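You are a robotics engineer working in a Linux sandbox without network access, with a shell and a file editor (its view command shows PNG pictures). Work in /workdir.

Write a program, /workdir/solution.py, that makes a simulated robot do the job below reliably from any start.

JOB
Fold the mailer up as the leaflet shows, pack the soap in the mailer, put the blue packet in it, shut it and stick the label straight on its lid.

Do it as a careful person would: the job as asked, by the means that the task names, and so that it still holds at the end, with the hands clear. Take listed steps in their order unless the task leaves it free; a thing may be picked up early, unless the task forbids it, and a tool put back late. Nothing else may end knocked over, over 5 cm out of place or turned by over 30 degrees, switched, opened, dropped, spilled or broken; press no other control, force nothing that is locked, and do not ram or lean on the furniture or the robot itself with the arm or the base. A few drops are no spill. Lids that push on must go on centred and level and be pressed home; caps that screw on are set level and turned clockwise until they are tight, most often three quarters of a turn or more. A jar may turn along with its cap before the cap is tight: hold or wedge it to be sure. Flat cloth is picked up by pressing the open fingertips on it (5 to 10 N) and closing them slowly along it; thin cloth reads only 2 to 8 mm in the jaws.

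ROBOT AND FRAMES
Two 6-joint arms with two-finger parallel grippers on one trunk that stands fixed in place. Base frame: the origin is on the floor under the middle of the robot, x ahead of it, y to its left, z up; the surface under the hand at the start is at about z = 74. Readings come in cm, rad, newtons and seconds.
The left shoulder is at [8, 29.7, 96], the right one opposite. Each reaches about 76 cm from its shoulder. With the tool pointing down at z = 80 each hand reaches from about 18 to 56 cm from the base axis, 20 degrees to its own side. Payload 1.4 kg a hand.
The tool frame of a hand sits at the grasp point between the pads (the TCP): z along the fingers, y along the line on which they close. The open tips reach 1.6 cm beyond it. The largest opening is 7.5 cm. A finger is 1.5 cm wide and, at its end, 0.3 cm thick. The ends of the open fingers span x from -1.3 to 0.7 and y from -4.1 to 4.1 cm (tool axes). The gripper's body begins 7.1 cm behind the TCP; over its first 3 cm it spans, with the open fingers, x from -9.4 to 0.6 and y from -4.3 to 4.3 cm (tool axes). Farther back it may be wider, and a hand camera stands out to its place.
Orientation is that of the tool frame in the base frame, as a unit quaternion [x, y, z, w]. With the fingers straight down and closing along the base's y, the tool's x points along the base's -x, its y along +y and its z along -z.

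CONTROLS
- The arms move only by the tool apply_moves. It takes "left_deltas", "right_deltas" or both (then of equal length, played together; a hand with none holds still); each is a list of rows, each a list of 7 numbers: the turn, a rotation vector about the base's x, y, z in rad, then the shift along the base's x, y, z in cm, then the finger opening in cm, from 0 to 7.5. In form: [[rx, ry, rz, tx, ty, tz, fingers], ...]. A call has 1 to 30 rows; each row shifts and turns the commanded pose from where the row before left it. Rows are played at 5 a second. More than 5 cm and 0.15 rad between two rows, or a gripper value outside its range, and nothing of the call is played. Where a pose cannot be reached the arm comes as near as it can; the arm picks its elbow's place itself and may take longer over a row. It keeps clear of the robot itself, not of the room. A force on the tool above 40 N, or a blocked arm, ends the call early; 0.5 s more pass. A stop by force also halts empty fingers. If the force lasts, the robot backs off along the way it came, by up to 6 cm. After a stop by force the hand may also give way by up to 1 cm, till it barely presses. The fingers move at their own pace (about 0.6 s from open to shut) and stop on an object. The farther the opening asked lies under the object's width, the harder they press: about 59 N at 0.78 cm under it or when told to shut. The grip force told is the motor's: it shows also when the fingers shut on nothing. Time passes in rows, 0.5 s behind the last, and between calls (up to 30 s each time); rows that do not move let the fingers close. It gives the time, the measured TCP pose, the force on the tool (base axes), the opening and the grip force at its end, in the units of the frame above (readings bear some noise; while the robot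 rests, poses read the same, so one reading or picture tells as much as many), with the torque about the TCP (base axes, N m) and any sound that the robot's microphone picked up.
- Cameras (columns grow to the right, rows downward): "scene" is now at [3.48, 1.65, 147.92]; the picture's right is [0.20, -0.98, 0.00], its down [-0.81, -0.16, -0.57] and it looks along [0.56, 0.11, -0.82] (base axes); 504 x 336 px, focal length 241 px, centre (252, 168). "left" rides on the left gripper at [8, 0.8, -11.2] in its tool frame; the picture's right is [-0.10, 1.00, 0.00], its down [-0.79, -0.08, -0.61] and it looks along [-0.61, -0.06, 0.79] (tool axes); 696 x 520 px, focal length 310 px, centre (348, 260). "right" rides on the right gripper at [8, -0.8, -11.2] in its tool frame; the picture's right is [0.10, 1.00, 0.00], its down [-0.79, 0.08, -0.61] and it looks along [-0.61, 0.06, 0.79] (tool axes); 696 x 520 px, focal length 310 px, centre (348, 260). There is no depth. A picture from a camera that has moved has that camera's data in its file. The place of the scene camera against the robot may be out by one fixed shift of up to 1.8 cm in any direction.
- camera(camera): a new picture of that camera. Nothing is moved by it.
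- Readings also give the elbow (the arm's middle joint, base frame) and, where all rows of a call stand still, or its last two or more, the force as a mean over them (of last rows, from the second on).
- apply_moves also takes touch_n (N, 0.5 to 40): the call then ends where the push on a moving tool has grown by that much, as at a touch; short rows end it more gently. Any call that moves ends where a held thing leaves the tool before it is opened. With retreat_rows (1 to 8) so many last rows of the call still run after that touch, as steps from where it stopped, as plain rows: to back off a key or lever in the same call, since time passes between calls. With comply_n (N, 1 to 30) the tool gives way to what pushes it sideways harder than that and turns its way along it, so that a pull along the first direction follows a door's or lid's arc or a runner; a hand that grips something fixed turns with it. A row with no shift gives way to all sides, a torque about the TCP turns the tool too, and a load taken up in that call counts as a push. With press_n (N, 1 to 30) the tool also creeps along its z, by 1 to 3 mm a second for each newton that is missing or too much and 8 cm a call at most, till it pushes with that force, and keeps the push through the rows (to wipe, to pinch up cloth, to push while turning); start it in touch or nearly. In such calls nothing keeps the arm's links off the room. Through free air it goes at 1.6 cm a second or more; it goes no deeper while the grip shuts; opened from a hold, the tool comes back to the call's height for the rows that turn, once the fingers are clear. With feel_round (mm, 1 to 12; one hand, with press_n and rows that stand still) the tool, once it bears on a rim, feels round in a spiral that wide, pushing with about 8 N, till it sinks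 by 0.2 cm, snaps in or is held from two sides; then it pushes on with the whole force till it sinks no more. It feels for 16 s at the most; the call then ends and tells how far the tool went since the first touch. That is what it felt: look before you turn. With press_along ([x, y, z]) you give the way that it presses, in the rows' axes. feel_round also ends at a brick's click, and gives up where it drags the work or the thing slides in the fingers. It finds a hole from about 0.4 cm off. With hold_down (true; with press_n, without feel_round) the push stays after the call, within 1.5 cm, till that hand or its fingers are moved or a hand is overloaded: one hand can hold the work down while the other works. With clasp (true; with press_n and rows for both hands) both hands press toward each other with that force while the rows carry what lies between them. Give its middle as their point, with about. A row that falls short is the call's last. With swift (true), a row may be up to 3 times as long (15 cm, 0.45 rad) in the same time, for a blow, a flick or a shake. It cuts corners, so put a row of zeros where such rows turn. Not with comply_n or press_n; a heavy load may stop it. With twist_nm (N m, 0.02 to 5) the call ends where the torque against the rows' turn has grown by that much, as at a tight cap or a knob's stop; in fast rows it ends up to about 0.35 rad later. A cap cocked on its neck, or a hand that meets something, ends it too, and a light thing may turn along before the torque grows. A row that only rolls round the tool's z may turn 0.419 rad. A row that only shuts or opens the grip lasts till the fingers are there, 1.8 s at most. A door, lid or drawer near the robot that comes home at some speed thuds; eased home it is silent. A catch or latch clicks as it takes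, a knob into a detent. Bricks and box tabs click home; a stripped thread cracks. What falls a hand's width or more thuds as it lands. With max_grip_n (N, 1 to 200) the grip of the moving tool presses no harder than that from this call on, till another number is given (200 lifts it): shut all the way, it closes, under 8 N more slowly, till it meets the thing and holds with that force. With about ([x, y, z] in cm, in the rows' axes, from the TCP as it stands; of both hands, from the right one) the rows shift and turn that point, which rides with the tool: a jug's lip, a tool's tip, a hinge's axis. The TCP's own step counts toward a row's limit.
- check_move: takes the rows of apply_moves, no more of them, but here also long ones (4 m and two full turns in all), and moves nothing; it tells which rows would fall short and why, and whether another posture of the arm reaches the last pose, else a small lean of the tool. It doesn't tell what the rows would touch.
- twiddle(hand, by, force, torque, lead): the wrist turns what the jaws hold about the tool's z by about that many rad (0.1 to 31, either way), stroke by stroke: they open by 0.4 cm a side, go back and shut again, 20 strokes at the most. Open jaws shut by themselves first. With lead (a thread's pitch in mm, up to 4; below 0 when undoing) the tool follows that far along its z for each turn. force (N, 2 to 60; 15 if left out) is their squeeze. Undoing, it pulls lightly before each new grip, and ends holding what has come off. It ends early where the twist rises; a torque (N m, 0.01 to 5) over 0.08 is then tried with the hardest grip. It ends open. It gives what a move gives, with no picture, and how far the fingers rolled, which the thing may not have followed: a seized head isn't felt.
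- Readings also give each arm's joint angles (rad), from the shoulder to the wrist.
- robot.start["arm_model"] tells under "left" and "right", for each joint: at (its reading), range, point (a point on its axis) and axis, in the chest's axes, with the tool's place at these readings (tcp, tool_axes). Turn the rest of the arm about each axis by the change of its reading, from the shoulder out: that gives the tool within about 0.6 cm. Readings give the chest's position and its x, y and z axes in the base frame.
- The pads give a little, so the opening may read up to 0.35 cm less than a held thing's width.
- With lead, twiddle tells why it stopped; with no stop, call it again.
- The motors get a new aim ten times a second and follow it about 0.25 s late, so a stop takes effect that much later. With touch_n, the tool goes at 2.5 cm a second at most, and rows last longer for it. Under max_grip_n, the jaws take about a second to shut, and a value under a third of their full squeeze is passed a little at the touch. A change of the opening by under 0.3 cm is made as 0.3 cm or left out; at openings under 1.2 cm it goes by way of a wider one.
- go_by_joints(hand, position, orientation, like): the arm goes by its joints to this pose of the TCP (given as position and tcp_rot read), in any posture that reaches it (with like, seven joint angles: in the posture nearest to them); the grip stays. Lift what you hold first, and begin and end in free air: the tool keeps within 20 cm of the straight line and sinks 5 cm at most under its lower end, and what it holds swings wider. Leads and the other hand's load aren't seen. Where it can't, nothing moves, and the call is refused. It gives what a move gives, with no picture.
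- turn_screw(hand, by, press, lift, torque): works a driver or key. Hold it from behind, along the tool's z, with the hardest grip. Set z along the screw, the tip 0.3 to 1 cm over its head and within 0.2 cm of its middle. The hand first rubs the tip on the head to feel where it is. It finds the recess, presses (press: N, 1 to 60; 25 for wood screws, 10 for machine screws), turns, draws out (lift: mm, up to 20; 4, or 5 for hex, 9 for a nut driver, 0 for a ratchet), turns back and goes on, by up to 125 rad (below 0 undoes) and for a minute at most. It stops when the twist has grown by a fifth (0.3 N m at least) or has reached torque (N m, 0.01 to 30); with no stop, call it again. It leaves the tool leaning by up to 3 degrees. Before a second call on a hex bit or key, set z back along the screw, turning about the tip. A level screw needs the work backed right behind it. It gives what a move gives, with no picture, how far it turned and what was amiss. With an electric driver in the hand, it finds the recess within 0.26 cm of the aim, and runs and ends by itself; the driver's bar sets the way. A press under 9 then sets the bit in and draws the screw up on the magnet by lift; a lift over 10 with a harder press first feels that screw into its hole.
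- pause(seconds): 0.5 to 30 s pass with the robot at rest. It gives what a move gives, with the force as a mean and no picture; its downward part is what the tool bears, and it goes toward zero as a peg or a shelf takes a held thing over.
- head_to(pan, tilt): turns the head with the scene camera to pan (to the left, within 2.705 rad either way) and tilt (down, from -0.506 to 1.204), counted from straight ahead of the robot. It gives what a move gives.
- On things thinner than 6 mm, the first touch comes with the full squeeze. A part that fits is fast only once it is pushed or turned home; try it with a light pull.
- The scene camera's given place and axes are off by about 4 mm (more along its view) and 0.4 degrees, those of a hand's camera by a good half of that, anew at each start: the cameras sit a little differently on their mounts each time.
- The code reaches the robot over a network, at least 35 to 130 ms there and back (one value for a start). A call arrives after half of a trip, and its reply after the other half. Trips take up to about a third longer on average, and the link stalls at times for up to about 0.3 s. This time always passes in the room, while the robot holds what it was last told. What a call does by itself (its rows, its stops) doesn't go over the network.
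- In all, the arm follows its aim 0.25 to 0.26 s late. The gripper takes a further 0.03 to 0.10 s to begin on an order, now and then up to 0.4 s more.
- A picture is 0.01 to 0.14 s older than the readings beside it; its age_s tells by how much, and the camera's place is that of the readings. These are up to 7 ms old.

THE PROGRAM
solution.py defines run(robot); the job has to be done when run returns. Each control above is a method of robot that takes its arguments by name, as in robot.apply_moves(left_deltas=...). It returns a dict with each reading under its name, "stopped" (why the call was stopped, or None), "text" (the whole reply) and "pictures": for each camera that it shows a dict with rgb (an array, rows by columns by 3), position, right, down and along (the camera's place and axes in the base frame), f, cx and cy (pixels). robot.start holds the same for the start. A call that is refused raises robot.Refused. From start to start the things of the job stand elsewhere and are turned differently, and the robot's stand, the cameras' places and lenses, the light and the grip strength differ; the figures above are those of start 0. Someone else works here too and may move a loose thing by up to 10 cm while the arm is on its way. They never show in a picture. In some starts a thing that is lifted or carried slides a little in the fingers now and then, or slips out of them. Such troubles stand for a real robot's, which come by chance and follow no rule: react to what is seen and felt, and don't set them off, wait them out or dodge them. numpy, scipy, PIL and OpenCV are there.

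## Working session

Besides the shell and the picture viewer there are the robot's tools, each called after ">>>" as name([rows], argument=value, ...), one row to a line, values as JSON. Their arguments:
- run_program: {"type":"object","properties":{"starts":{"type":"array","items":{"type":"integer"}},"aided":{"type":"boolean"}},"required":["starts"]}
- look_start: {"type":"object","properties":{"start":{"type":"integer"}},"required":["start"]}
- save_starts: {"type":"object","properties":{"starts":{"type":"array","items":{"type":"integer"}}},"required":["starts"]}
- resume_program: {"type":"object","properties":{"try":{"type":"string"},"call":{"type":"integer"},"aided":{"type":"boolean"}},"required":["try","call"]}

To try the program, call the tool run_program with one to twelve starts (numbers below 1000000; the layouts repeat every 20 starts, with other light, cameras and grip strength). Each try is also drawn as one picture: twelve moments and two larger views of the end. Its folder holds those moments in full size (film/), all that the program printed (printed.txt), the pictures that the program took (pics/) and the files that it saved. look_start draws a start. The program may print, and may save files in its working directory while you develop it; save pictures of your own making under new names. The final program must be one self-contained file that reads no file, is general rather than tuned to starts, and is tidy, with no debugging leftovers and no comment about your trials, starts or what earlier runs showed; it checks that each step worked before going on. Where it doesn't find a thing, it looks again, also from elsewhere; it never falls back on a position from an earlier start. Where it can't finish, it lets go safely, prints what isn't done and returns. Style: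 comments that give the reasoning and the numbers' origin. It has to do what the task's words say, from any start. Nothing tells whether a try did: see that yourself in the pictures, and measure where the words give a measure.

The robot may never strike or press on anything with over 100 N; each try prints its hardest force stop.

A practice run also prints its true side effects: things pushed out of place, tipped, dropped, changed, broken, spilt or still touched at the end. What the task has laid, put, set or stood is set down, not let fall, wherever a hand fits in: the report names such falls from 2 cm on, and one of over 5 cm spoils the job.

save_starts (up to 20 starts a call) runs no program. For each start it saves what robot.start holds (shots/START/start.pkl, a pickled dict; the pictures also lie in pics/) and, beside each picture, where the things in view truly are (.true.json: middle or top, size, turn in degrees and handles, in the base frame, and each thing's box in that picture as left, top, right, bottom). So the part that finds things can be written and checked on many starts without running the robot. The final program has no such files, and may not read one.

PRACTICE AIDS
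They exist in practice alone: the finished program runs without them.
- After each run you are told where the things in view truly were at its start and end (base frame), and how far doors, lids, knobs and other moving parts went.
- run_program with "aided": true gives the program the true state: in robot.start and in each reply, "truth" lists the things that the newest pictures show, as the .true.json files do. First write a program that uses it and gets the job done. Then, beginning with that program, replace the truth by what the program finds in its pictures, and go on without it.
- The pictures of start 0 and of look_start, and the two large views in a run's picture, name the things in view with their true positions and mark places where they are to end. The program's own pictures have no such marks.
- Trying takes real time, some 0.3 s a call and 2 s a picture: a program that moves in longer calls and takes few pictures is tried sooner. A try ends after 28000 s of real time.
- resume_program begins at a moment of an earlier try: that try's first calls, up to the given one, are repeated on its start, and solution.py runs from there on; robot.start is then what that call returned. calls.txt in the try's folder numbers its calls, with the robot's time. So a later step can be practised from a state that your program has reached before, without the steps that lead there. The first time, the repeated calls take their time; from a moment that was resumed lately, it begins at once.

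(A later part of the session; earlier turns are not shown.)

```bash
cd /workdir && cat dev/lib/e_rig.py
```

```text
# --------------------------------------------------------------------------- moving

def hand(x, y, z, yaw=0, lean=0, pitch=0, gap=0, tip=0.0, finger=0, up=0.0):
    """A (pose, gap) for the right hand that has a point of its fingers at x, y, z.

    Unturned, it points down, closes along x and has its camera toward -y. lean tilts the wrist
    along the closing line and pitch toward the camera. The point lies tip along the fingertips'
    edge and up over it: midway between the pads, or on that of finger +1 or -1.
    """
    T = shift(x, y, z) @ rz(yaw) @ ry(lean) @ rx(pitch) @ rz(90) @ DOWN
    return T @ shift(-tip, finger * gap / 2, up - TIP), gap


def moved(T, grip):
    return T @ grip[0], grip[1]


def drawn_back(grip, distance):
    return grip[0] @ shift(z=-distance), grip[1]


def mirrored(arm, T):
    """Poses are written for the right hand; the left takes their mirror image."""
    return T if arm.side < 0 else np.diag([-1, 1, 1, 1]) @ T @ np.diag([1, -1, 1, 1])


def placed(frame, arm, way):
    return [(None if T is None else frame @ mirrored(arm, T), gap) for T, gap in way]


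STAY = (None, None)
DETOURS = ((0, 0, 6), (0, 7, 3), (-5, 0, 5), (0, 0, 14), (0, 12, 10), (-7, 8, 8), (0, 0, 21), (0, 20, 6),
           (-4, 14, 18), (-12, 0, 14), (0, 12, 0), (6, 8, 0))       # ahead, outward and up
PANS = (0.1, 0.5, -0.35)    # the head's usual turn, and those for another look


class Rig:
    """The robot, moved and read in true (calibrated) coordinates."""

    def __init__(self, robot):
        self.robot = robot
        self.left, self.right = Arm("left", robot.start), Arm("right", robot.start)
        self.arms = self.left, self.right
        self.reply = robot.start
        self.scene_fix = np.eye(4)
        self.pan = None
        self.mailer = None          # the latest estimate of its state
        self.clicks = 0             # how many have been heard
        self.blocks = {}            # other things to keep clear of
        self.table = None           # the outline of the table top
        self.packed = {}            # the goods that are in the mailer, in its frame
        self.label_grip = None      # how the right hand holds the label, while it does
        self.sites = {}             # where the mailer is to lie for each stage

    def note(self, reply):
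        self.reply = reply
        self.clicks += reply["text"].count("click")
        for arm in self.arms:
            arm.take_reading(reply)
        return reply

    def steps(self, ways, speed):
        """For each arm, the (reading, gap) that it is to have after each row.

        The arms pass their (pose, gap) waypoints in step; None keeps what went before. speed is
        in cm a second; a hand turns 3 degrees in the time that it goes 1 cm.
        """
        steps = {arm: [] for arm in ways}
        last = {arm: (arm.command, arm.gap_command) for arm in ways}
        for k in range(max(map(len, ways.values()))):
            legs, count = {}, 1
            for arm, way in ways.items():
                T, gap = way[k] if k < len(way) else (None, None)
                A, B = last[arm][0], last[arm][0] if T is None else arm.to_reading(T)
                last[arm] = B, last[arm][1] if gap is None else float(gap)
                legs[arm] = A, B
                d, w = map(np.linalg.norm, step_between(A, B))
                count = max(count, int(np.ceil(max(d / min(speed / 5, 4.0),
                                                   w / min(np.radians(3 * speed / 5), 0.13)))))
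            for arm, (A, B) in legs.items():
                steps[arm] += [(blend(A, B, (i + 1) / count), last[arm][1]) for i in range(count)]
        return steps

    def follow(self, ways, speed=10.0, **options):
        """Play the waypoints. Returns why the robot stopped early, or None."""
        steps = self.steps(ways, speed)
        while any(steps.values()):
            for arm, ahead in steps.items():
                starts = [arm.command] + [T for T, _ in ahead]
                options[arm.name + "_deltas"] = [
                    [*np.concatenate(step_between(A, B)[::-1]).tolist(), gap]
                    for A, (B, gap) in zip(starts, ahead[:30])]
            stopped = self.note(self.robot.apply_moves(**options))["stopped"]
            row = re.search(r"row (\d+)", stopped or "")
            played = max(int(row[1]), 1) if row else 30
            for arm in self.arms:
                if stopped and f"({arm.name} hand)" in stopped and arm not in steps:
                    steps[arm] = [(arm.command, arm.gap_command)] * len(steps[self.other(arm)])
            for arm, ahead in steps.items():
                arm.command, arm.gap_command = ahead[:played][-1]
                steps[arm] = ahead[played:]
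                if stopped:
                    if steps[arm]:
                        steps[arm].insert(0, (blend(arm.reading, arm.command, 0.6), arm.gap_command))
                    arm.command = arm.reading.copy()
            # Card that slides off a pushing finger is reported as a held thing that got away.
            if stopped and "left the tool" not in stopped:
                return stopped
        return None

    def go(self, arm, T=None, gap=None, speed=10.0, **options):
        return self.follow({arm: [(T, gap)]}, speed, **options)

    def feel(self, arm, T, force, speed):
        """Go toward T until the hand meets something. Returns whether it did.

        The joints' friction can pass for a touch, so only a second stop at the same place counts.
        """
        last = None
        for _ in range(8):
            if not self.go(arm, T, speed=speed, touch_n=force):
                return False
            if last is not None and np.linalg.norm(arm.reading[:3, 3] - last) < 0.15:
                break
            last = arm.reading[:3, 3]
        return True

    def push(self, arm, way, speed=8.0):
        """Follow the waypoints against a load, aiming ahead by what the soft wrist gives sideways."""
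        for T, gap in way:
            for _ in range(4):
                give = at(inv(arm.here) @ arm.aim, FINGERTIP)[:2]
                if self.go(arm, T @ shift(*np.clip(give, -4, 4)), gap, speed):      # 4 cm are about 18 N
                    raise Failed(f"the {arm.name} hand was stopped")
                short = np.linalg.norm(at(arm.here, FINGERTIP) - at(T, FINGERTIP))
                if short < 0.6:
                    break
            if short > 1.5:
                return False
        return True

    def settle(self, arm, T, within=0.08):
        """In free air: take out what friction and sag leave between the aim and the tool."""
        for _ in range(3):
            if np.linalg.norm(at(arm.here, FINGERTIP) - at(T, FINGERTIP)) < within:
                break
            arm.command = blend(arm.command, arm.reading, 0.7)
            self.go(arm, T)

    def swing(self, arm, T, gap=None, start=None):
        """Waypoints to T along which the joints turn evenly, and so stay within their ranges."""
        a = arm.joints(arm.command) if start is None else arm.motor_joints(start)
        b = arm.motor_joints(T)
        count = int(np.abs((b - a) * [1.2, 1.2, 1, 1, 1, 0.8]).max() / 0.1) + 1
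        return [(arm.to_true(arm.frames(a + (b - a) * (k + 1) / count)[-1]), gap)
                for k in range(count)]

    def other(self, arm):
        return self.right if arm is self.left else self.left

    def gaps(self, arm, balls, mailer=None, others=None):
        """name -> each ball's distance from that part of the room.

        mailer and others (the other arm's balls) stand in for how these are now.
        """
        other, mailer = self.other(arm), mailer or self.mailer
        if others is None:
            others = arm_balls(other, other.here, other.gap)
        gaps = {name: block.gaps(balls) for name, block in self.blocks.items()}
        gaps["table"] = balls[:, 2] - balls[:, 3] - TABLE
        # The robot holds a hand back when it comes within about 2 cm of the robot's own parts.
        gaps["trunk"] = TRUNK.gaps(balls) - 2.0
        gaps["arm"] = ball_gaps(balls, others) - 2.0
        if mailer is not None:
            gaps.update(panel_gaps(mailer, balls))
        return gaps

    def choose(self, arm, options, mailers=(), beside=()):
        """The way, out of (cost, way) options, that best keeps its distance and stays in reach.

        mailers are the mailer's states along the way (or, for one pose, while the hand stays
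        there), and beside is the other arm's way. The fingertips are meant to touch.
        """
        other = self.other(arm)
        others = np.vstack([arm_balls(other, T, gap) for T, gap in beside or [(self.rest_pose(other), 0)]])
        mailers = list(mailers) or [self.mailer]
        best, chosen = -np.inf, None
        for cost, way in sorted(options, key=lambda option: option[0]):
            room = min([2.0] + [10 * arm.slack(T) - 0.8 for T, _ in way])
            for k in range(max(len(way), len(mailers))):
                if room - cost <= best:
                    break
                balls = arm_balls(arm, *way[min(k, len(way) - 1)])
                for name, gap in self.gaps(arm, balls, mailers[min(k, len(mailers) - 1)], others).items():
                    allowance = TOUCHING if name in PANELS or name == "table" else -0.8 * (name in self.blocks)
                    room = min(room, (gap + allowance).min())
            if room - cost > best and room > -0.6:
                best, chosen = room - cost, way
        if chosen is None:
            raise Failed(f"no room for the {arm.name} hand")
        return chosen

    def clearance(self, arm, balls):
        return min(gap.min() for gap in self.gaps(arm, balls).values())

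    def route(self, arm, goal, gap):
        """Waypoints of a short way to goal that keeps clear of everything known."""
        start, gaps = arm.aim, {gap, arm.gap_command}

        def balls(T):
            return np.vstack([arm_balls(arm, T, g) for g in gaps] + [as_balls(at(T, arm.load))])

        for name, room in self.gaps(arm, arm_balls(arm, goal, gap)).items():
            if room.min() < -0.7:
                raise Failed(f"the {name} is in the {arm.name} hand's way")
        ends = [(T[:3, 3], self.clearance(arm, balls(T))) for T in (start, goal)]

        def shortfall(T):
            """By how much the hand is too near to something: 2 cm are wanted, but less near the ends."""
            wanted = min([2.0] + [room - 0.2 + 0.15 * np.linalg.norm(T[:3, 3] - p) for p, room in ends])
            return wanted - self.clearance(arm, balls(T))

        def leg(A, B):
            """The waypoints, and the worst shortfall along them."""
            way = self.swing(arm, B, gap, A)
            last, worst = A, 0.0
            for T, _ in way:
                last, worst = T, max(worst, shortfall(blend(last, T, 0.5)), shortfall(T))
                if worst > 1:
                    break
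            return way, worst

        # The shortest path by poses round the ends and the middle; a leg is checked once it is on it.
        poses = [shift(x, y * arm.side, z) @ blend(start, goal, t) for t in (0, 0.5, 1) for x, y, z in DETOURS]
        poses = [start, goal] + [T for T in poses + [self.rest_pose(arm)]
                                 if arm.slack(T) > 0.02 and shortfall(T) < 1]
        places = np.array([T[:3, 3] for T in poses])
        lengths, legs = cdist(places, places) + 2, {}
        while True:
            total, before = dijkstra(lengths, indices=0, return_predecessors=True)
            if np.isinf(total[1]):
                raise Failed(f"no free way for the {arm.name} hand")
            path = [(before[1], 1)]
            while path[0][0]:
                path.insert(0, (before[path[0][0]], path[0][0]))
            if all(pair in legs for pair in path):
                return [waypoint for pair in path for waypoint in legs[pair]]
            for a, b in set(path) - set(legs):
                legs[a, b], worst = leg(poses[a], poses[b])
                lengths[a, b] += 50 * worst if worst <= 1 else np.inf

    def travel(self, arm, T, gap=None, speed=22.0):
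        """Go through free air to T."""
        if arm.slack(T) < 0:
            raise Failed(f"a place is out of the {arm.name} hand's reach")
        gap = arm.gap_command if gap is None else gap
        try:
            way = self.route(arm, T, gap)
        except Failed:
            other = self.other(arm)
            if other.anchor is not None:
                raise
            self.follow({other: self.route(other, self.rest_pose(other), other.gap_command)}, speed)
            way = self.route(arm, T, gap)
        if self.follow({arm: way}, speed):
            raise Failed(f"the {arm.name} hand was stopped on its way")
        if np.linalg.norm(arm.command[:3, 3] - arm.reading[:3, 3]) > 0.4:
            # Pressing, and rows that fall short, shift the robot's own count of the command.
            arm.command = arm.reading.copy()
            self.go(arm, T)

    def work_frame(self, arm):
        return self.mailer.frame if arm.anchor is None else arm.anchor

    def engage(self, arm):
        """From now on the hand is at work on the mailer as it now lies."""
        arm.anchor = self.mailer.frame

    def approach(self, arm, grip):
        """Travel to a pose given in the mailer's frame."""
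        self.travel(arm, *placed(self.mailer.frame, arm, [grip])[0])

    def move(self, arm, way, speed=6.0, **options):
        """Play waypoints given in the mailer's frame."""
        if self.follow({arm: placed(self.work_frame(arm), arm, way)}, speed, **options):
            raise Failed(f"the {arm.name} hand was stopped")

    def pinch(self, arm, force, what):
        """Shut the fingers on card."""
        self.move(arm, [(None, 0)] * 5, max_grip_n=force)
        if arm.gap < CARD / 2:
            raise Failed(f"the {what} was missed")

    def carry(self, arm, grip, site):
        """Take the mailer to a site by the hand that grips it."""
        other, mailer = self.other(arm), self.mailer.moved(site @ inv(arm.anchor) @ self.mailer.frame)
        gaps = self.gaps(other, arm_balls(other, other.here, other.gap), mailer,
                         arm_balls(arm, *placed(site, arm, [grip])[0]))
        if min(gap.min() for gap in gaps.values()) < 1:
            self.rest(other)
        self.mailer, arm.anchor = mailer, site
        self.move(arm, [grip], 8)
        if arm.gap < CARD / 2:
            raise Failed("the mailer slipped out of the fingers")

    def fingertip(self, arm, tip=0.0, finger=0):
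        """Where a fingertip is, in the terms of hand()."""
        return at(mirrored(arm, inv(self.work_frame(arm)) @ arm.here), [tip, -finger * arm.gap / 2, TIP])

    def press(self, arm, force):
        """Press straight down, and go on pressing while the other hand works.

        The hand creeps the faster the more force is missing, so it lands under a small one.
        """
        for part in np.unique(np.minimum([8, 18, force], force)):
            if self.follow({arm: [STAY] * 6}, press_n=float(part), press_along=[0, 0, -1], hold_down=True):
                raise Failed(f"the {arm.name} hand was stopped as it pressed")
        self.engage(arm)

    def lift_off(self, arm, height=3.0):
        self.go(arm, shift(z=height) @ arm.aim)
        arm.command, arm.anchor = arm.reading.copy(), None

    def rest(self, arm):
        if not alike(arm.here, self.rest_pose(arm), 4, 15):
            self.travel(arm, self.rest_pose(arm))

    def wait(self, seconds=0.5):
        self.note(self.robot.pause(seconds=seconds))

    def view(self, picture, camera):
        view = View(picture, camera, self.mailer.frame[:3, 3] if self.mailer else (40, 0, TABLE))
        if self.table is not None:
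            view.keep_to(self.table)
        return view

    def look(self, arm):
        picture = self.robot.camera(camera=arm.name)["pictures"][arm.name]
        reading = camera_pose(picture) @ inv(arm.mount)
        view = self.view(picture, arm.camera_at(reading))
        view.reading = reading
        return view

    def overview(self, pan=PANS[0]):
        if pan != self.pan:
            self.note(self.robot.head_to(pan=pan, tilt=1.05))
            self.pan = pan
        picture = self.robot.camera(camera="scene")["pictures"]["scene"]
        return self.view(picture, camera_pose(picture) @ self.scene_fix)

    def expect(self, angles):
        self.mailer = self.mailer.changed(angles)

    def views(self):
        """Pictures of the mailer, from the head and from each hand that has it before its camera."""
        views = [self.overview()]
        for arm in self.arms:
            x, y, z = at(inv(arm.camera_at(arm.reading)), self.mailer.frame[:3, 3])
            # A hand that presses hard bends its camera off the place that is read.
            if np.hypot(x, y) < 1.1 * z < 50 and np.linalg.norm(arm.force) < 15:
                views.append(self.look(arm))
        return views

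    def see(self, loose=(), guesses=({},)):
        """Look where the mailer is now, and how the creases named in loose stand.

        guesses are the ways in which it may differ from what is expected; the best fit counts.
        """
        spreads = {"x": 1.0, "y": 1.0, "yaw": 4.0, **dict.fromkeys(loose, 6.0)}
        views = self.views()
        fits = [fit_mailer(views, self.mailer.changed(guess), spreads) for guess in guesses]
        if min(misfit(views[0], fit) for fit in fits) > 0.06:       # it may have been moved
            fits += [fit_mailer(views, search_mailer(views[0], self.mailer.changed(guess)), spreads)
                     for guess in guesses]
        # The first guess is the likeliest; another has to fit better by 3 square cm.
        best = fits[np.argmax([agreement(views, fit) + 3 * (k % len(guesses) == 0) for k, fit in enumerate(fits)])]
        if misfit(views[0], best) > 0.25:
            raise Failed("the mailer does not look as it should")
        self.mailer = best
        return best

    def rest_pose(self, arm):
        """High and to the side: clear of the table's things and of the scene camera's view."""
        return shift(22, 52 * arm.side, 96) @ rz(50 * arm.side) @ DOWN


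# --------------------------------------------------------------------------- calibration

def looking(arm, R, eye):
    """The tool's pose, turned as R, that has its camera at eye."""
    return shift(*eye - at(R, arm.mount[:3, 3])) @ R


def calibration_poses(arm, target, count):
    """Tool poses whose camera looks at the target, with wrist postures as unlike as can be."""
    rng = np.random.default_rng(0)
    options = []
    for _ in range(1500):
        R = rz(rng.uniform(-180, 180)) @ rx(rng.uniform(-35, 35)) @ ry(rng.uniform(-35, 25)) @ DOWN
        sight = R[:3, :3] @ unit([-0.4, 0, 0.92])       # the middle of what the fingers leave free
        T = looking(arm, R, target - rng.uniform(22, 32) * sight)
        hand = at(T, [[0, 0, 0], [10, 0, -12], [-9, 0, -8], [-4, 0, -20]])
        # Over the label feeder, and short of the leaflet that stands behind the blank.
        if T[2, 3] > TABLE + 11 and hand[:, 0].max() < 54 and hand[:, 0].min() > 20 \
                and sight[2] < -0.65 and arm.slack(T) > 0.2:
            options.append(T)
    if len(options) < count:
        raise Failed("the mailer lies out of the hands' reach")
    postures = np.array([arm.joints(T) * [1.5, 1, 1, 1.5, 1.5, 0.7] for T in options])
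    chosen = [int(np.argmax([T[2, 3] - 10 * T[2, 2] for T in options]))]
    while len(chosen) < count:
        chosen.append(int(np.linalg.norm(postures[:, None] - postures[chosen], axis=2).min(1).argmax()))
    return [options[k] for k in sorted(chosen, key=lambda k: postures[k, 5])]


def fit_errors(arms, shots, mailer):
    """Fit the arms' errors and the blank's place to camera poses measured against the blank.

    Each shot is (arm, tool reading, camera pose in the blank's frame, weights). Returns the
    blank and how badly each shot fits.
    """
    def unpack(v):
        errors = {arm: v[3 + 15 * k:18 + 15 * k] * Arm.SPREAD for k, arm in enumerate(arms)}
        return errors, Mailer(mailer["x"] + 3 * v[0], mailer["y"] + 3 * v[1], mailer["yaw"] + 3 * v[2])

    def misses(v):
        errors, blank = unpack(v)
        rows = []
        for arm, reading, camera, weights in shots:
            d, w = step_between(np.eye(4), inv(blank.frame @ camera) @ arm.camera_at(reading, errors[arm]))
            rows.append(weights @ np.r_[d, np.degrees(w)])
        return np.array(rows)

    v = np.concatenate([np.zeros(3)] + [arm.error / Arm.SPREAD for arm in arms])
    v = least_squares(lambda v: np.r_[misses(v).ravel(), v], v, max_nfev=5).x
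    errors, blank = unpack(v)
    for arm in arms:
        arm.error = errors[arm]
    return blank, np.sqrt((misses(v) ** 2).mean(1))


def sight_blank(rig):
    """A view from the head, and the flat blank as that view has it."""
    for pan in PANS:
        scene = rig.overview(pan)
        scene.keep_to(table_outline(scene))
        blank = find_blank(scene)
        if blank is not None:
            return scene, fit_mailer([scene], blank, dict(x=1, y=1, yaw=3))
    raise Failed("no flat mailer is in sight")


def calibrate(rig):
    """Find the flat blank and use it as a target to learn where hands and cameras truly are."""
    rig.scene_fix = np.eye(4)
    for arm in rig.arms:
        arm.error = np.zeros(15)
    rig.follow({arm: rig.swing(arm, rig.rest_pose(arm), 0) for arm in rig.arms}, 22)
    scene, first = sight_blank(rig)
    blank, shots = first, []
    for arm in rig.arms:
        for T in calibration_poses(arm, at(blank.frame, [0, 4, 0]), 7):
            rig.follow({arm: rig.swing(arm, T) + [STAY] * 2}, 22)
            view = rig.look(arm)
            weights = locate_camera(view, blank, (40, 25, 12, 5, 3))
            if weights is not None:
                shots.append((arm, view.reading, inv(blank.frame) @ view.camera, weights))
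                if sum(shot[0] is arm for shot in shots) == 1:
                    blank, _ = fit_errors(rig.arms, shots, blank)
        rig.follow({arm: rig.swing(arm, rig.rest_pose(arm))}, 22)
    if not alike(sight_blank(rig)[1].frame, first.frame, 0.3, 1):
        raise Failed("the blank was moved during the calibration")
    blank, misses = fit_errors(rig.arms, shots, blank)
    while misses.max() > 3:         # three times what the arm's own scatter explains
        del shots[misses.argmax()]
        blank, misses = fit_errors(rig.arms, shots, blank)
    if any(sum(shot[0] is arm for shot in shots) < 4 for arm in rig.arms):
        raise Failed("the hands' cameras did not see the blank well")
    told = scene.camera
    locate_camera(scene, blank, (8, 4, 3))
    rig.scene_fix = inv(told) @ scene.camera
    return blank
```

```bash
cd /workdir && sed -n 1,310p dev/lib/f_tray.py
```

```text
# --------------------------------------------------------------------------- folding the tray
# A crease springs back to about 0.6 of the angle at which it has been held for some seconds. So
# each flap is folded to about 140 degrees, and then stands nearly square.

MIDDLE = np.array([0.0, 3.84, 0.0])     # of the smallest circle round the flat blank
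WALLS = ("front", "back")


def arc(x, crease, radius, angle, toward=1):
    """A point of a wall that is folded by angle about its crease at y = crease."""
    a = np.radians(angle)
    return x, crease + toward * radius * np.cos(a), CARD / 2 + radius * np.sin(a)


def keyed(key, table):
    """Interpolate the columns of a table whose first column is the key."""
    keys, *columns = np.array(table, float).T
    return [np.interp(key, keys, column) for column in columns]


def pressing(frame, points, gap=0.0):
    """(cost, pose) options for pressing on card at these points.

    Pitched by 12 degrees, the hand has its wrist over the fingertips and does not give way.
    """
    tilts = [(0, 12), (0, 19), (0, 6), (0, 26)] + ([] if gap else [(7, 12), (-7, 12)])
    return [(0.04 * np.hypot(lean, pitch - 12) + 0.15 * k, frame @ hand(x, y, CARD, yaw, lean, pitch, gap, TOE)[0])
            for k, (x, y) in enumerate(points) for yaw in range(-180, 180, 15) for lean, pitch in tilts]


def hold(rig, arm, points, gaps, force, beside=(), lid_angles=(), height=3.0):
    """Pin the blank to the table at one of the points, clear of the other hand and of the lid.

    The wider the fingers' gap, the better they keep the blank from turning.
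    """
    options = [(1.5 * cost + 0.3 * (max(gaps) - gap), [(T, gap)])
               for gap in gaps for cost, T in pressing(rig.mailer.frame, points, gap)]
    states = [rig.mailer.changed(dict(back=angle, rock=0)) for angle in lid_angles]
    (T, gap), = rig.choose(arm, options, states, placed(rig.mailer.frame, rig.other(arm), beside))
    rig.travel(arm, shift(z=height) @ T, gap)
    rig.go(arm, shift(z=0.3) @ T, speed=6)
    rig.press(arm, force)
    rig.expect(dict(rock=0))


def blank_way(rig, goal):
    """Rows of (x, y, yaw) of the blank's middle that take it to goal past the feeder and the clutter."""
    start, end = (np.r_[at(F, MIDDLE)[:2], yaw_of(F)] for F in (rig.mailer.frame, goal))
    edge = at(inv(rig.mailer.frame), rig.mailer.balls()[:, :3])
    fixed = [block for name, block in rig.blocks.items() if name not in GOODS]
    ways = []
    for spin in np.array([0, 360, -360]) + wrap(end[2] - start[2]):
        last = np.r_[end[:2], start[2] + spin]
        ways.append([start, last])
        for x in range(-8, 9, 4):           # or by way of a place with room to turn
            for y in range(-12, 17, 4):
                pivot = end[:2] + [x, y]
                ways.append([start, np.r_[pivot, start[2]], np.r_[pivot, last[2]], last])
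    best = (np.inf, None)
    for way in ways:
        legs = np.linalg.norm(np.diff(way, axis=0) * [1, 1, 0.2], axis=1)
        if legs.sum() < best[0]:
            rows = np.vstack([np.linspace(a, b, int(leg / 1.5) + 2)[1:] for a, b, leg in zip(way, way[1:], legs)])
            points = np.vstack([at(blank_frame(row), edge) for row in rows])
            room = min(block.gaps(as_balls(points)).min() for block in fixed)
            cost = legs.sum() + 20 * max(1.5 - room, 0)
            if cost < best[0]:
                best = (cost, np.vstack([start, rows]))
    return best[1]


def blank_frame(row):
    return on_table(*row) @ shift(*-MIDDLE)


def slide_blank(rig, goal):
    """Slide and turn the blank to goal, under a fingertip of each hand."""
    for _ in range(15):
        off = inv(goal) @ rig.mailer.frame
        if np.linalg.norm(at(off, MIDDLE) - MIDDLE) < 1.5 and abs(yaw_of(off)) < 5:
            return
        rows = blank_way(rig, goal)
        rows = rows[:max(np.count_nonzero(np.abs(rows[:, 2] - rows[0, 2]) < 55), 2)]
        while not drag(rig, rows):
            if len(rows) == 2:
                raise Failed("the blank is out of reach")
            rows = rows[:2 * len(rows) // 3]
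    raise Failed("the blank does not follow the hands")


# A pressed panel rubs on the table at its corners, so only the small ones follow a fingertip round a turn.
SMALL_PANELS = np.array([(end * x, y, 0) for end in (1, -1)
                         for x, y in ((11, -7.5), (12, 0), (17.5, 0), (11, 7.5), (10, 16))])
BETWEEN_WALLS = np.array([(x, 0, 0) for x in (-17.5, -12, -2, 2, 12, 17.5)])


def leading(way):
    """Aim ahead of each waypoint by what the soft wrist trails as it drags: up to 2.4 cm."""
    steps = np.diff([at(T, FINGERTIP) for T, _ in way], axis=0)
    lags = np.interp(np.cumsum(np.linalg.norm(steps, axis=1)), [0, 0.6, 4.3], [0, 1.2, 2.4])
    return [moved(shift(*lag * unit(step)), grip) for grip, step, lag in zip(way[1:], steps, lags)]


def drag(rig, rows):
    """One stroke along these rows, if the hands can make it."""
    frames = [blank_frame(rows[k]) for k in np.unique(np.linspace(0, len(rows) - 1, 7).round().astype(int))]
    mailers = [rig.mailer.moved(frame) for frame in frames]
    midway = blend(frames[0], frames[-1], 0.5)
    ways, points = {}, SMALL_PANELS if rig.mailer["front"] < 45 else BETWEEN_WALLS
    for arm in rig.arms:
        handy = 38, rows[:, 1].mean() + 13 * arm.side, TABLE
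        nearest = points[np.argsort(np.linalg.norm(at(midway, points) - handy, axis=1))[:3], :2]
        options = [(cost, [(shift(z=0.3) @ frame @ T, 0) for frame in frames]) for cost, T in pressing(np.eye(4), nearest)]
        try:
            ways[arm] = rig.choose(arm, [(cost, way[:1] + leading(way)) for cost, way in options],
                                   mailers, ways.get(rig.left, ()))
        except Failed:
            return False
        points = points[np.linalg.norm(at(frames[0], points) - ways[arm][0][0][:3, 3], axis=1) > 18]
    for arm in rig.arms:
        rig.travel(arm, shift(z=2.7) @ ways[arm][0][0], 0)
        rig.engage(arm)
    if alike(rig.see().frame, frames[0], 1, 3):         # else it has been moved meanwhile
        rig.follow({arm: way[:1] for arm, way in ways.items()})
        rig.follow({arm: [STAY] * 5 + way[1:] + [STAY] for arm, way in ways.items()}, 4,
                   press_n=5, press_along=[0, 0, -1])
        rig.follow({arm: [(shift(z=3) @ arm.here, 0)] for arm in rig.arms})
        rig.see(guesses=[mailer.state for mailer in mailers[::-3]])
    for arm in rig.arms:
        arm.command, arm.anchor = arm.reading.copy(), None
    return True


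def scoop(out, z, yaw=4, lean=12, pitch=0):
    """The heel of the outer fingertip, this far out from the flat tuck flap's side edge."""
    return hand(7.72 + out, 23.1, z, yaw, lean, pitch, 5, HEEL, 1)


# Aimed 2.1 cm into that edge, the heel presses it with about 6 N. The finger rocks over onto its toe,
# so that the heel takes the edge up 0.5 cm by friction; then the toe swings in underneath.
SCOOPING = [(-2.1, 0.3, 4, 12, 15), (-2.1, 1.1, 4, 12, 30), (-1.5, 1.4, -12, 25, 30), (-1, 1.4, -8, 42, 30)]


def under_tuck(angle, out=-0.8):
    """That finger as a wedge under the edge, with the whole lid raised by angle."""
    return hand(*arc(7.72 + out, WALL_Y, 16.3, angle), -8, 42, 30 + angle / 7, 5, TOE, 1, 1.5)


BENT = 19       # a lid bent up this far can rock the front edge high enough for a finger to pass under


def lift_lid(rig):
    """Nothing of the flat blank can be gripped: first bend its whole lid up off the table."""
    left, right = rig.arms
    if rig.mailer["back"] > BENT:
        return
    slide_blank(rig, rig.sites["lift"])
    rig.approach(left, scoop(0.7, 3))
    rig.engage(left)
    raising = [under_tuck(angle) for angle in range(14, 75, 10)]
    hold(rig, right, [(3, 0.5), (5, 0)], [7], 30, [scoop(*row) for row in SCOOPING] + raising, [65])
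    rig.see()
    rig.engage(left)
    # The fingertip has to skim the table, so feel where that is.
    rig.move(left, [scoop(0.7, 0.6)])
    rig.settle(left, placed(left.anchor, left, [scoop(0.7, 0.6)])[0][0])
    rig.feel(left, shift(z=-1.3) @ left.aim, 4, 0.7)
    z = rig.fingertip(left, HEEL, 1)[2]
    rig.move(left, [scoop(0.7, z - 0.35), STAY, scoop(-2.1, z - 0.35)], 1.5)
    rig.move(left, [moved(shift(z=z), scoop(*row)) for row in SCOOPING], 2.5)
    rig.move(left, raising + [STAY] * 4)
    rig.move(left, raising[:0:-1] + [under_tuck(24, 2.5), under_tuck(30, 4)])
    left.anchor = None
    rig.see(["back"], [dict(back=24), dict(back=3)])
    rig.lift_off(right, 6)
    if rig.mailer["back"] <= BENT:
        raise Failed("the lid did not come up")


def under_front(rock, depth, gap, out, lean):
    """The lower finger reaching under the front wall's edge, with the blank rocked back."""
    grip = hand(*arc(4.5, WALL_Y, 15.55, rock, -1), 90, lean + min(rock - 24, 0), 35, gap, 0, -1, depth / 0.82)
    return moved(shift(0.7 * depth, -out), grip)


def front_grip(angle, gap=0, radius=2.6, x=5.0, pitch=30):
    """The fingers astride the front wall, which is folded by angle."""
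    return hand(*arc(x, -WALL_Y, radius, angle, -1), 90, angle - 90, pitch, gap)


def see_walls(rig):
    """Look at the blank, which lies on its floor or has rocked back onto its bent lid."""
    return rig.see([*WALLS, "rock"], [dict(front=front, rock=rock) for front in (rig.mailer["front"], 30)
                                      for rock in (0, rig.mailer["back"])])


def fold_front(rig):
    """Pressing the bent lid flat rocks the front wall off the table; pinch it and fold it over."""
    left, right = rig.arms
    if see_walls(rig)["front"] > 60:
        return
    lift_lid(rig)
    bend = rig.mailer["back"]
    rig.approach(right, under_front(bend, -2, 4, 1.2, -10))
    rig.engage(right)
    (T, _), = rig.choose(left, [(cost, [(T, 0)]) for cost, T in pressing(rig.mailer.frame, [(-4, 17)])],
                         [rig.mailer.changed(dict(back=0, rock=0))], [(right.here, 4)])
    rig.travel(left, shift(*(8 * UP - rig.mailer.frame[:3, 1])) @ T, 0)
    rig.go(left, shift(z=0.3) @ T, speed=6)
    rig.engage(left)
    rig.expect(dict(rock=bend))
    rock = rig.see(["back", "rock"])["rock"]
    rig.engage(right)
    rig.move(right, [under_front(rock, 0.8, 4, 1.2, -10), under_front(rock, 2.7, 3.8, 0.2, -20)])
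    rig.lift_off(left, 9)
    rig.approach(left, hand(22, 12, 12, 0, 20, 15))
    rig.pinch(right, 25, "front wall")

    def grip(angle, radius, gap=0):
        return front_grip(angle, gap, radius, 4.5, 35)

    right.anchor = right.anchor @ shift(y=1.5)
    rig.move(right, [grip(70, 4.2), grip(90, 4.2)])
    rig.mailer = rig.mailer.moved(right.anchor).changed(dict(front=86, rock=0))
    rig.carry(right, grip(90, 4.2), rig.sites["walls"])
    # With the crease set down on the table, the floor lies against it and the wall folds.
    rig.feel(right, shift(z=-2.7) @ right.aim, 5, 1.5)
    radius = rig.fingertip(right)[2] - CARD / 2
    rig.move(right, [grip(angle, radius) for angle in (102, 110, 122, 130, 138, 146)])
    rig.wait(10)
    rig.move(right, [grip(angle, radius) for angle in (130, 110, 88)])
    rig.move(right, [(None, 6.5), STAY])        # wide, for the lid's weight rocks the blank back again
    rig.move(right, [grip(92, 11, 6.5)])
    right.anchor = None
    if see_walls(rig)["front"] <= 60:
        raise Failed("the front wall did not stay up")


def behind_lid(angle, x=5.5):
    """The shut fingers under the lid and back wall, which are folded as one by angle."""
    radius, lean, pitch = (np.interp(angle, *keys) for keys in (
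        ([100, 130], [15.6, 11]), ([30, 130], [48, 8]), ([30, 80], [15, 0])))
    return hand(*arc(x, WALL_Y, radius, angle), 0, lean, pitch, 0, TOE)


BESIDE_LID = [hand(x, 22, z, 0, 48, 15, 0, TOE) for x, z in ((11, 4), (9.5, 2), (5.5, 2))]


def fold_back(rig):
    left, right = rig.arms
    if not alike(see_walls(rig).frame, rig.sites["walls"], 3, 8):
        slide_blank(rig, rig.sites["walls"])
    if rig.mailer["back"] > 72:
        return
    rig.approach(left, BESIDE_LID[0])
    rig.engage(left)
    hold(rig, right, [(17.5, 0), (17.5, -1.5)], [4.5, 2.5], 25, [behind_lid(angle) for angle in (60, 90, 120, 148)],
         range(60, 141, 10), 3 + 0.12 * rig.mailer["rock"])
    rig.see(WALLS)
    rig.engage(left)
    rig.move(left, BESIDE_LID + [behind_lid(angle) for angle in range(28, 149, 10)], 8)
    rig.wait(10)
    rig.move(left, [behind_lid(angle) for angle in range(140, 55, -10)], 8)
    left.anchor = None
    rig.see(WALLS, [dict(back=82), dict(back=55), {}])
    rig.lift_off(right)
    if not alike(rig.mailer.frame, rig.sites["walls"], 3, 8):
        raise Failed("the blank slid away under the hand")
    if rig.mailer["back"] < 72:
        raise Failed("the back wall did not stay up")


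def take_front(rig, arm):
    for _ in range(2):
        frame = rig.see(loose_creases(rig)).frame
        above, astride = rig.choose(arm, [          # near the trunk, the hand has to lean away from it
            (0.08 * lean, placed(frame @ shift(y=-0.5 - 0.07 * lean), arm,
                                 [front_grip(90 + lean, 5, radius) for radius in (7.5, 2.6)])) for lean in (0, 6, 12)])
        rig.travel(arm, *above)
    rig.engage(arm)
    rig.go(arm, *astride, speed=6)
    rig.pinch(arm, 25, "front wall")


def hold_front(rig, arm, angle, site):
    """Take the mailer to a site by its front wall, and hold it down there."""
    if arm.anchor is None:
        take_front(rig, arm)
    rig.move(arm, [front_grip(angle)])
    rig.carry(arm, front_grip(angle), site)
    rig.move(arm, [moved(shift(z=-0.3), front_grip(angle))])
    rig.expect(dict(front=angle))


def leave_front(rig, arm, angle):
    rig.move(arm, [front_grip(angle), front_grip(angle, 3)])
    rig.move(arm, [front_grip(angle, 3, 8)])
    arm.anchor = None


def fetch(rig, site):
    """Have the right hand bring the folded tray to a site, unless it lies there."""
    if not alike(rig.see().frame, site, 1.5, 6):
        hold_front(rig, rig.right, 90, site)
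        leave_front(rig, rig.right, 90)


def loose_creases(rig):
    """The creases that stand wherever they have sprung back to. A locked side holds the walls square."""
    return () if rig.mailer["inner+"] > 89 else WALLS
```

```bash
cd /workdir && diff dev/lib_074/f_tray.py dev/lib/f_tray.py; grep -n "HEEL\b.*=\|TOE\b.*=\|TOUCHING *=" dev/lib/*.py; cat runs/075_start84/printed.txt | tail -30; cat dev/dbg.py
```

```text
134,135c134,136
< def scoop(out, z, angle=0, under=False):
<     """The outer finger at the tuck flap's side edge, with the lid raised by angle.
---
> def scoop(out, z, yaw=4, lean=12, pitch=0):
>     """The heel of the outer fingertip, this far out from the flat tuck flap's side edge."""
>     return hand(7.72 + out, 23.1, z, yaw, lean, pitch, 5, HEEL, 1)
137,142c138,146
<     Upright, its pad lifts the edge by friction; leaning, it is a wedge that slips under the edge.
<     """
<     edge = shift(*arc(7.72, WALL_Y, 17.75, angle)) @ shift(z=-CARD / 2)
<     if under:
<         return moved(edge, hand(out + 1, 0, z + 1.09, 0, 42, 12 + 0.4 * angle, 5, TOE, 1, 1.5))
<     return moved(edge, hand(out, 0, z, 4, 12, 0, 5, HEEL, 1))
---
> 
> # Aimed 2.1 cm into that edge, the heel presses it with about 6 N. The finger rocks over onto its toe,
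> # so that the heel takes the edge up 0.5 cm by friction; then the toe swings in underneath.
> SCOOPING = [(-2.1, 0.3, 4, 12, 15), (-2.1, 1.1, 4, 12, 30), (-1.5, 1.4, -12, 25, 30), (-1, 1.4, -8, 42, 30)]
> 
> 
> def under_tuck(angle, out=-0.8):
>     """That finger as a wedge under the edge, with the whole lid raised by angle."""
>     return hand(*arc(7.72 + out, WALL_Y, 16.3, angle), -8, 42, 30 + angle / 7, 5, TOE, 1, 1.5)
156,157c160,161
<     hold(rig, right, [(3, 0.5), (5, 0)], [7], 30,
<          [scoop(0, 0), scoop(0, 0, 34)] + [scoop(0, 0, angle, True) for angle in (30, 50, 70)], [65])
---
>     raising = [under_tuck(angle) for angle in range(14, 75, 10)]
>     hold(rig, right, [(3, 0.5), (5, 0)], [7], 30, [scoop(*row) for row in SCOOPING] + raising, [65])
165,167d168
<     # It slides in pressed on the table, and aiming 2.1 cm into the edge presses that with about 6 N.
<     # It must leave the table slowly, or it jumps the edge. Past 14 degrees the crease takes a set,
<     # and the edge then stays about 1 cm over the table.
169,175c170,172
<     rig.move(left, [scoop(-2.1, z, 4)], 0.5)
<     rig.move(left, [scoop(-2.1, z, angle) for angle in (10, 20, 34)], 3)
<     rig.move(left, [scoop(-2.1, z, 25), scoop(0, z, 20), scoop(1.5, z, 20)], 5)
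<     rig.move(left, [scoop(1.5, z + 1, 0, True), scoop(1, z + 0.15, 0, True)]
<              + [scoop(-1.3, z + 0.15, angle, True) for angle in range(0, 71, 10)] + [STAY] * 4)
<     rig.move(left, [scoop(-1.3, z + 0.15, angle, True) for angle in (58, 46, 34, 22)]
<              + [scoop(1.5, z, 22, True), scoop(3, z, 28, True)])
---
>     rig.move(left, [moved(shift(z=z), scoop(*row)) for row in SCOOPING], 2.5)
>     rig.move(left, raising + [STAY] * 4)
>     rig.move(left, raising[:0:-1] + [under_tuck(24, 2.5), under_tuck(30, 4)])
dev/lib/d_room.py:3:HEEL, TOE = -0.85, 0.7      # a fingertip's corners along the tool's x; the toe is on the camera's side
dev/lib/d_room.py:23:TOUCHING = np.r_[np.clip(2.2 - 0.25 * (TIP - HAND_BALLS[:, 2]), 0, 2), np.zeros(len(LINK_RADII))]


# ======== DEBUG ========
import pickle, os, time, sys, traceback
np.set_printoptions(precision=2,suppress=True,linewidth=220)
TIPS=False; DRY=False; RESUME=None; UNTIL=99; LAST={}; SEEN=set(); PATCH=None
def log(*a):
    a=[round(float(x),2) if isinstance(x,(float,np.floating)) else x for x in a]
    if DRY: return print(*a) if '!!' in str(a[0]) or DRY>1 else None
    with open('log.txt','a') as f: print(*a,file=f)
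TN={'front wall':'front','back wall':'back','lid':'lid','tuck flap':'tuck'}
for _s,_t in(('right','+'),('left','-')):
    for _a,_b in(('front ear','front ear'),('back ear','back ear'),('lid wing','wing'),('outer wall','side'),('wall top','rim'),('inner wall','inner')): TN[_s+' '+_a]=_b+_t
def truth(reply):
    o={}; piv={}
    for t in reply.get('truth',[]):
        if t['name']=='mailer': o.update(x=t['centre'][0],y=t['centre'][1],yaw=t['yaw'],tilt=t['tilt'],z=round(t['centre'][2]-74.15,2))
        elif t['name'][7:] in TN: o[TN[t['name'][7:]]]=t['now']; piv[TN[t['name'][7:]]]=t['pivot']
    if 'x' in o and len(piv)>3 and o['tilt']<2:
        pl=Mailer(0,0,0).changed({k:o[k] for k in piv}).placements(); A=[[0,0]]; B=[[o['x'],o['y']]]
        for k,p in piv.items():
            par,h,_=PANELS[k]; q=par; ok=True
            while q!='floor': ok&=q in piv; q=PANELS[q][0]
            if ok: A.append(at(pl[par],h[:3,3]+[0,15.435 if 'wing' in k else 7.8 if 'back ear' in k else -7.8 if 'front ear' in k else 0,0])[:2]); B.append(p[:2])
        A=np.array(A)@[1,1j]; B=np.array(B)@[1,1j]; r=np.sum((B-B.mean())*np.conj(A-A.mean()))+150*np.exp(1j*np.radians(o['yaw'])); r/=abs(r); c=B.mean()-r*A.mean()
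        o.update(x=c.real,y=c.imag,yaw=np.degrees(np.angle(r)))
    return o
def ab(k): return k.replace('front ear','fe').replace('back ear','be')
def fmt(st): return ' '.join(f'{ab(k)}={v:.1f}' if k in('x','y','z','yaw') else f'{ab(k)}={v:.0f}' for k,v in sorted(st.items(),key=lambda kv:(kv[0] not in('x','y','yaw'),kv[0])) if abs(v)>(0.25 if k=='z' else 2.5) or k in('x','y'))
def where(skip=('follow','go','move','travel','approach','push','feel','settle','see','views','<listcomp>','look','overview','<lambda>','rep','where','carry','pinch','press','lift_off','rest','choose','wait')):
    f=sys._getframe(1); via=''
    while f.f_code.co_name in skip: via=f.f_code.co_name; f=f.f_back
    return f'{f.f_code.co_name}:{f.f_lineno-f.f_code.co_firstlineno} {via}'
def others(reply):
    return {t['name'].replace('blue ','').replace('label f','f'):(*t['centre'],t['yaw'],t['tilt']) for t in reply.get('truth') or [] if t['name'] in('soap','blue packet','label','label feeder')}
def changes(L):
    t=truth(L); c={k:v for k,v in t.items() if abs(v-LAST.get(k,0))>(0.35 if k in'xyz' else 1.9)}; LAST.update(c)
    o={k:v for k,v in others(L).items() if np.abs((np.array(v)-LAST.get(k,0))*[1,1,1,.15,.1]).max()>0.35}; LAST.update(o)
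    return [f'{ab(k)}={v:.1f}' if k in'xyz' else f'{ab(k)}={v:.0f}' for k,v in c.items()]+[k+'='+','.join(f'{x:g}' for x in v) for k,v in o.items()]
def rep(rig,*arms):
    L=rig.reply; s=''
    if 'push' in where() and not DRY and TIPS:
        s+=' tip'+','.join(f'{x:.1f}' for x in rig.fingertip(arms[0]))+' hold'+','.join(f'{x:.1f}' for x in rig.fingertip(rig.other(arms[0])))
        s+=''.join(' piv'+','.join(f'{x:.1f}' for x in at(inv(arms[0].anchor),t['pivot'])) for t in L.get('truth',[]) if t['name']=='mailer tuck flap')
    for a in arms:
        d,w=step_between(a.command,a.reading); s+=' '+a.name[0].upper()
        if np.abs(d).max()>0.35: s+=' e'+','.join(f'{x:.1f}' for x in d)
        if np.abs(a.force).max()>3.5: s+=' F'+','.join(f'{x:.0f}' for x in a.force)
        if abs(a.gap-a.gap_command)>0.12: s+=f' g{a.gap}'
    log(f"{L.get('time'):.0f} {where()}{s} |",*changes(L))
class Spy:
    def __init__(s,robot,n=0): s._r=robot; s.start=robot.start; s.Refused=robot.Refused; s.n=n; s.cam={}
    def __getattr__(s,k):
        f=getattr(s._r,k)
        def g(**kw):
            s.n+=1; r=f(**kw)
            if k=='camera': s.cam=r
            for l in r['text'].split('\n'):
                if l and not l.startswith(('left_','right_','left ','right ','time','chest','head','stops so far')) and k!='camera' and 'changed by as much' not in l:
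                    key=re.sub(r'[\d.]+','',l)[:60]; log('   TEXT',l[:70] if key in SEEN else l[:260]); SEEN.add(key)
            return r
        return g
def keep(rig,k):
    d={a:b for a,b in rig.__dict__.items() if a not in('robot','left','right','arms','mailer','blocks','reply','packed')}
    pickle.dump(dict(n=rig.robot.n,d=d,packed={k:(b.frame,b.size) for k,b in rig.packed.items()},ms=rig.mailer and rig.mailer.state,blocks={k:(b.frame,b.size) for k,b in rig.blocks.items()},reply={k:v for k,v in rig.reply.items() if k!='pictures'},arms={a.name:dict(a.__dict__) for a in rig.arms}),open(f'keep_{k}.pkl','wb'))
def restore(robot,path):
    d=pickle.load(open(path,'rb'))
    rig=Rig.__new__(Rig); rig.label_grip=None; rig.__dict__.update(d['d']); rig.packed={k:Block(*v) for k,v in d.get('packed',{}).items()}; rig.robot=Spy(robot,d['n']); rig.reply=d['reply']; rig.mailer=Mailer(0,0,0).changed(d['ms']) if d['ms'] else None; rig.blocks={k:Block(*v) for k,v in d['blocks'].items()}
    rig.left,rig.right=rig.arms=Arm.__new__(Arm),Arm.__new__(Arm)
    for a,n in zip(rig.arms,('left','right')): a.__dict__.update(d['arms'][n])
    for k,b in rig.blocks.items():
        if b.size[2]==27: rig.blocks[k]=Block(b.frame@shift(y=-b.size[1]/2)@rx(-18)@shift(y=b.size[1]/2),(*b.size[:2],30))
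    return rig
def near(rig,arm,T,gap,n=3,skip=()):
    g=rig.gaps(arm,arm_balls(arm,T,gap)); B=np.vstack([HAND_BALLS,np.full((10,5),-30)])
    return f'slack {arm.slack(T):.2f} '+' '.join(f"{ab(k)}:{g[k].min():.1f}@{B[g[k].argmin(),0]:.0f},{TIP-B[g[k].argmin(),2]:.0f}" for k in sorted(g,key=lambda k:g[k].min()) [:n+len(skip)] if k not in skip)
_R={k:getattr(Rig,k) for k in('follow','see','look','overview','wait')}
def follow(s,ways,speed=10.0,**o):
    for arm,way in ways.items():
        worst=(9,'')
        for T,g in way:
            if T is None: continue
            g=arm.gap_command if g is None else g
            G=s.gaps(arm,arm_balls(arm,T,g)); G['table']=G['table'][len(HAND_BALLS)-24:]; G['trunk']=G['trunk']+.5; G['arm']=G['arm']+1
            for k in G:
                if k not in PANELS and not(k=='arm' and len(ways)>1): worst=min(worst,(G[k].min(),k))
            worst=min(worst,(10*arm.slack(T),'slack'))
        if worst[0]<0: log(f'   !! {arm.name} {worst[1]} {worst[0]:.1f}',where())
    r=_R['follow'](s,ways,speed,**o); rep(s,*ways); return r
def wait(s,seconds=.5): _R['wait'](s,seconds); rep(s)
def store(rig,v,tag):
    pickle.dump(dict(png=cv2.imencode('.png',v.rgb.astype(np.uint8))[1],camera=v.camera,f=v.f,cx=v.centre[0]+.5,cy=v.centre[1]+.5,truth=rig.robot.cam.get('truth'),ms=rig.mailer and rig.mailer.state,table=rig.table,where=where(('store','look','overview','see','views','<lambda>'))),open(f'view_{rig.robot.n:03d}_{tag}.pkl','wb'))
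    VIEWS.append((v,rig.robot.cam,f'{rig.robot.n}{tag[0]}')); return v
VIEWS=[]
def look(s,arm): return store(s,_R['look'](s,arm),arm.name)
def overview(s,pan=PANS[0]): return store(s,_R['overview'](s,pan),'scene')
def see(s,loose=(),guesses=({},)):
    VIEWS.clear(); t0=time.process_time()
    try: return _R['see'](s,loose,guesses)
    finally:
        pickle.dump(([v[2] for v in VIEWS],list(loose),list(guesses),s.mailer.state,where()),open('sees.pkl','ab'))
        t=truth(VIEWS[0][1]); t['rock']=t.get('tilt',0); m=s.mailer
        keys=['x','y','yaw',*dict.fromkeys([*loose,*(k for g in guesses for k in g)])]
        log(f'   SEE {where()[:-4]}',','.join(v[2] for v in VIEWS),*[f'{ab(k)}={m[k]:.{int(k in "xy")}f}'+(f'({wrap(m[k]-t[k]):+.{int(k in ("x","y","yaw"))}f})' if k in t and 'x' in t else '') for k in keys],f'mis={misfit(VIEWS[0][0],m):.3f} {time.process_time()-t0:.0f}s |',*changes(VIEWS[0][1]))
for _f in(follow,see,look,overview,wait): setattr(Rig,_f.__name__,_f)
def _found(f):
    def g(view,*a,**k):
        r=f(view,*a,**k); log('   FIND',f.__name__[5:],a[0] if a and isinstance(a[0],str) else '',VIEWS[-1][2] if VIEWS else '',getattr(view,'score',0),None if r is None else np.round([r[0,3],r[1,3],yaw_of(r)],1),'|',*(changes(VIEWS[-1][1]) if VIEWS else ())); return r
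    return g
def attempt(rig,name,step):
    k=[n for n,_ in STEPS].index(name)
    for t in range(1 if DRY else TRIES):
        if not DRY: keep(rig,f'{k}'+'bcdefg'[:t][-1:])
        log(f'STEP {k} {name} call {rig.robot.n} t={rig.reply["time"]:.0f} real={time.time()-T0:.0f}')
        try:
            step(rig); log('DONE',fmt({a:b for a,b in LAST.items() if np.isscalar(b)})); return True
        except (Failed,rig.robot.Refused) as why:
            log('!! TROUBLE',k,why,[f'{f.name}' for f in traceback.extract_tb(sys.exc_info()[2])[1:]],fmt({a:b for a,b in LAST.items() if np.isscalar(b)}))
            let_go(rig)
    return False
TRIES=3; T0=time.time()
def run(robot):
    global find_goods,find_label,find_feeder,T0
    T0=time.time(); find_goods,find_label,find_feeder=map(_found,(find_goods,find_label,find_feeder))
    try:
        global RESUME
        if isinstance(RESUME,list):
            def far(f):
                r=pickle.load(open(f,'rb'))['reply']; return sum(np.abs(np.array(r[k])-robot.start[k]).sum() for k in('left_position','right_position'))+.3*abs(r['time']-robot.start['time'])
            RESUME=min(RESUME,key=far); log('RESUME',RESUME,far(RESUME))
        rig=restore(robot,RESUME) if RESUME else Rig(Spy(robot)); k0=int(re.search(r'keep_(\d+)',RESUME)[1]) if RESUME else 0
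        if PATCH: PATCH(rig)
        for k,(name,step) in enumerate(STEPS):
            if k0<=k<=UNTIL:
                if not attempt(rig,name,step): return log('GAVE UP')
                if k==0: log('SITES',*[f'{n}={T[0,3]:.0f},{T[1,3]:.0f},{yaw_of(T):.0f}' for n,T in rig.sites.items()]); log('BLOCKS',*[f'{n}={b.frame[0,3]:.0f},{b.frame[1,3]:.0f},{yaw_of(b.frame):.0f}/'+'x'.join(f'{x:.0f}' for x in b.size) for n,b in rig.blocks.items()])
                if k==UNTIL: keep(rig,k+1); log('UNTIL call',rig.robot.n)
        log('END',rig.reply['time'],'real',round(time.time()-T0))
    except Exception: log('!! CRASH',''.join(traceback.format_exc().splitlines(True)[-8:]))
```

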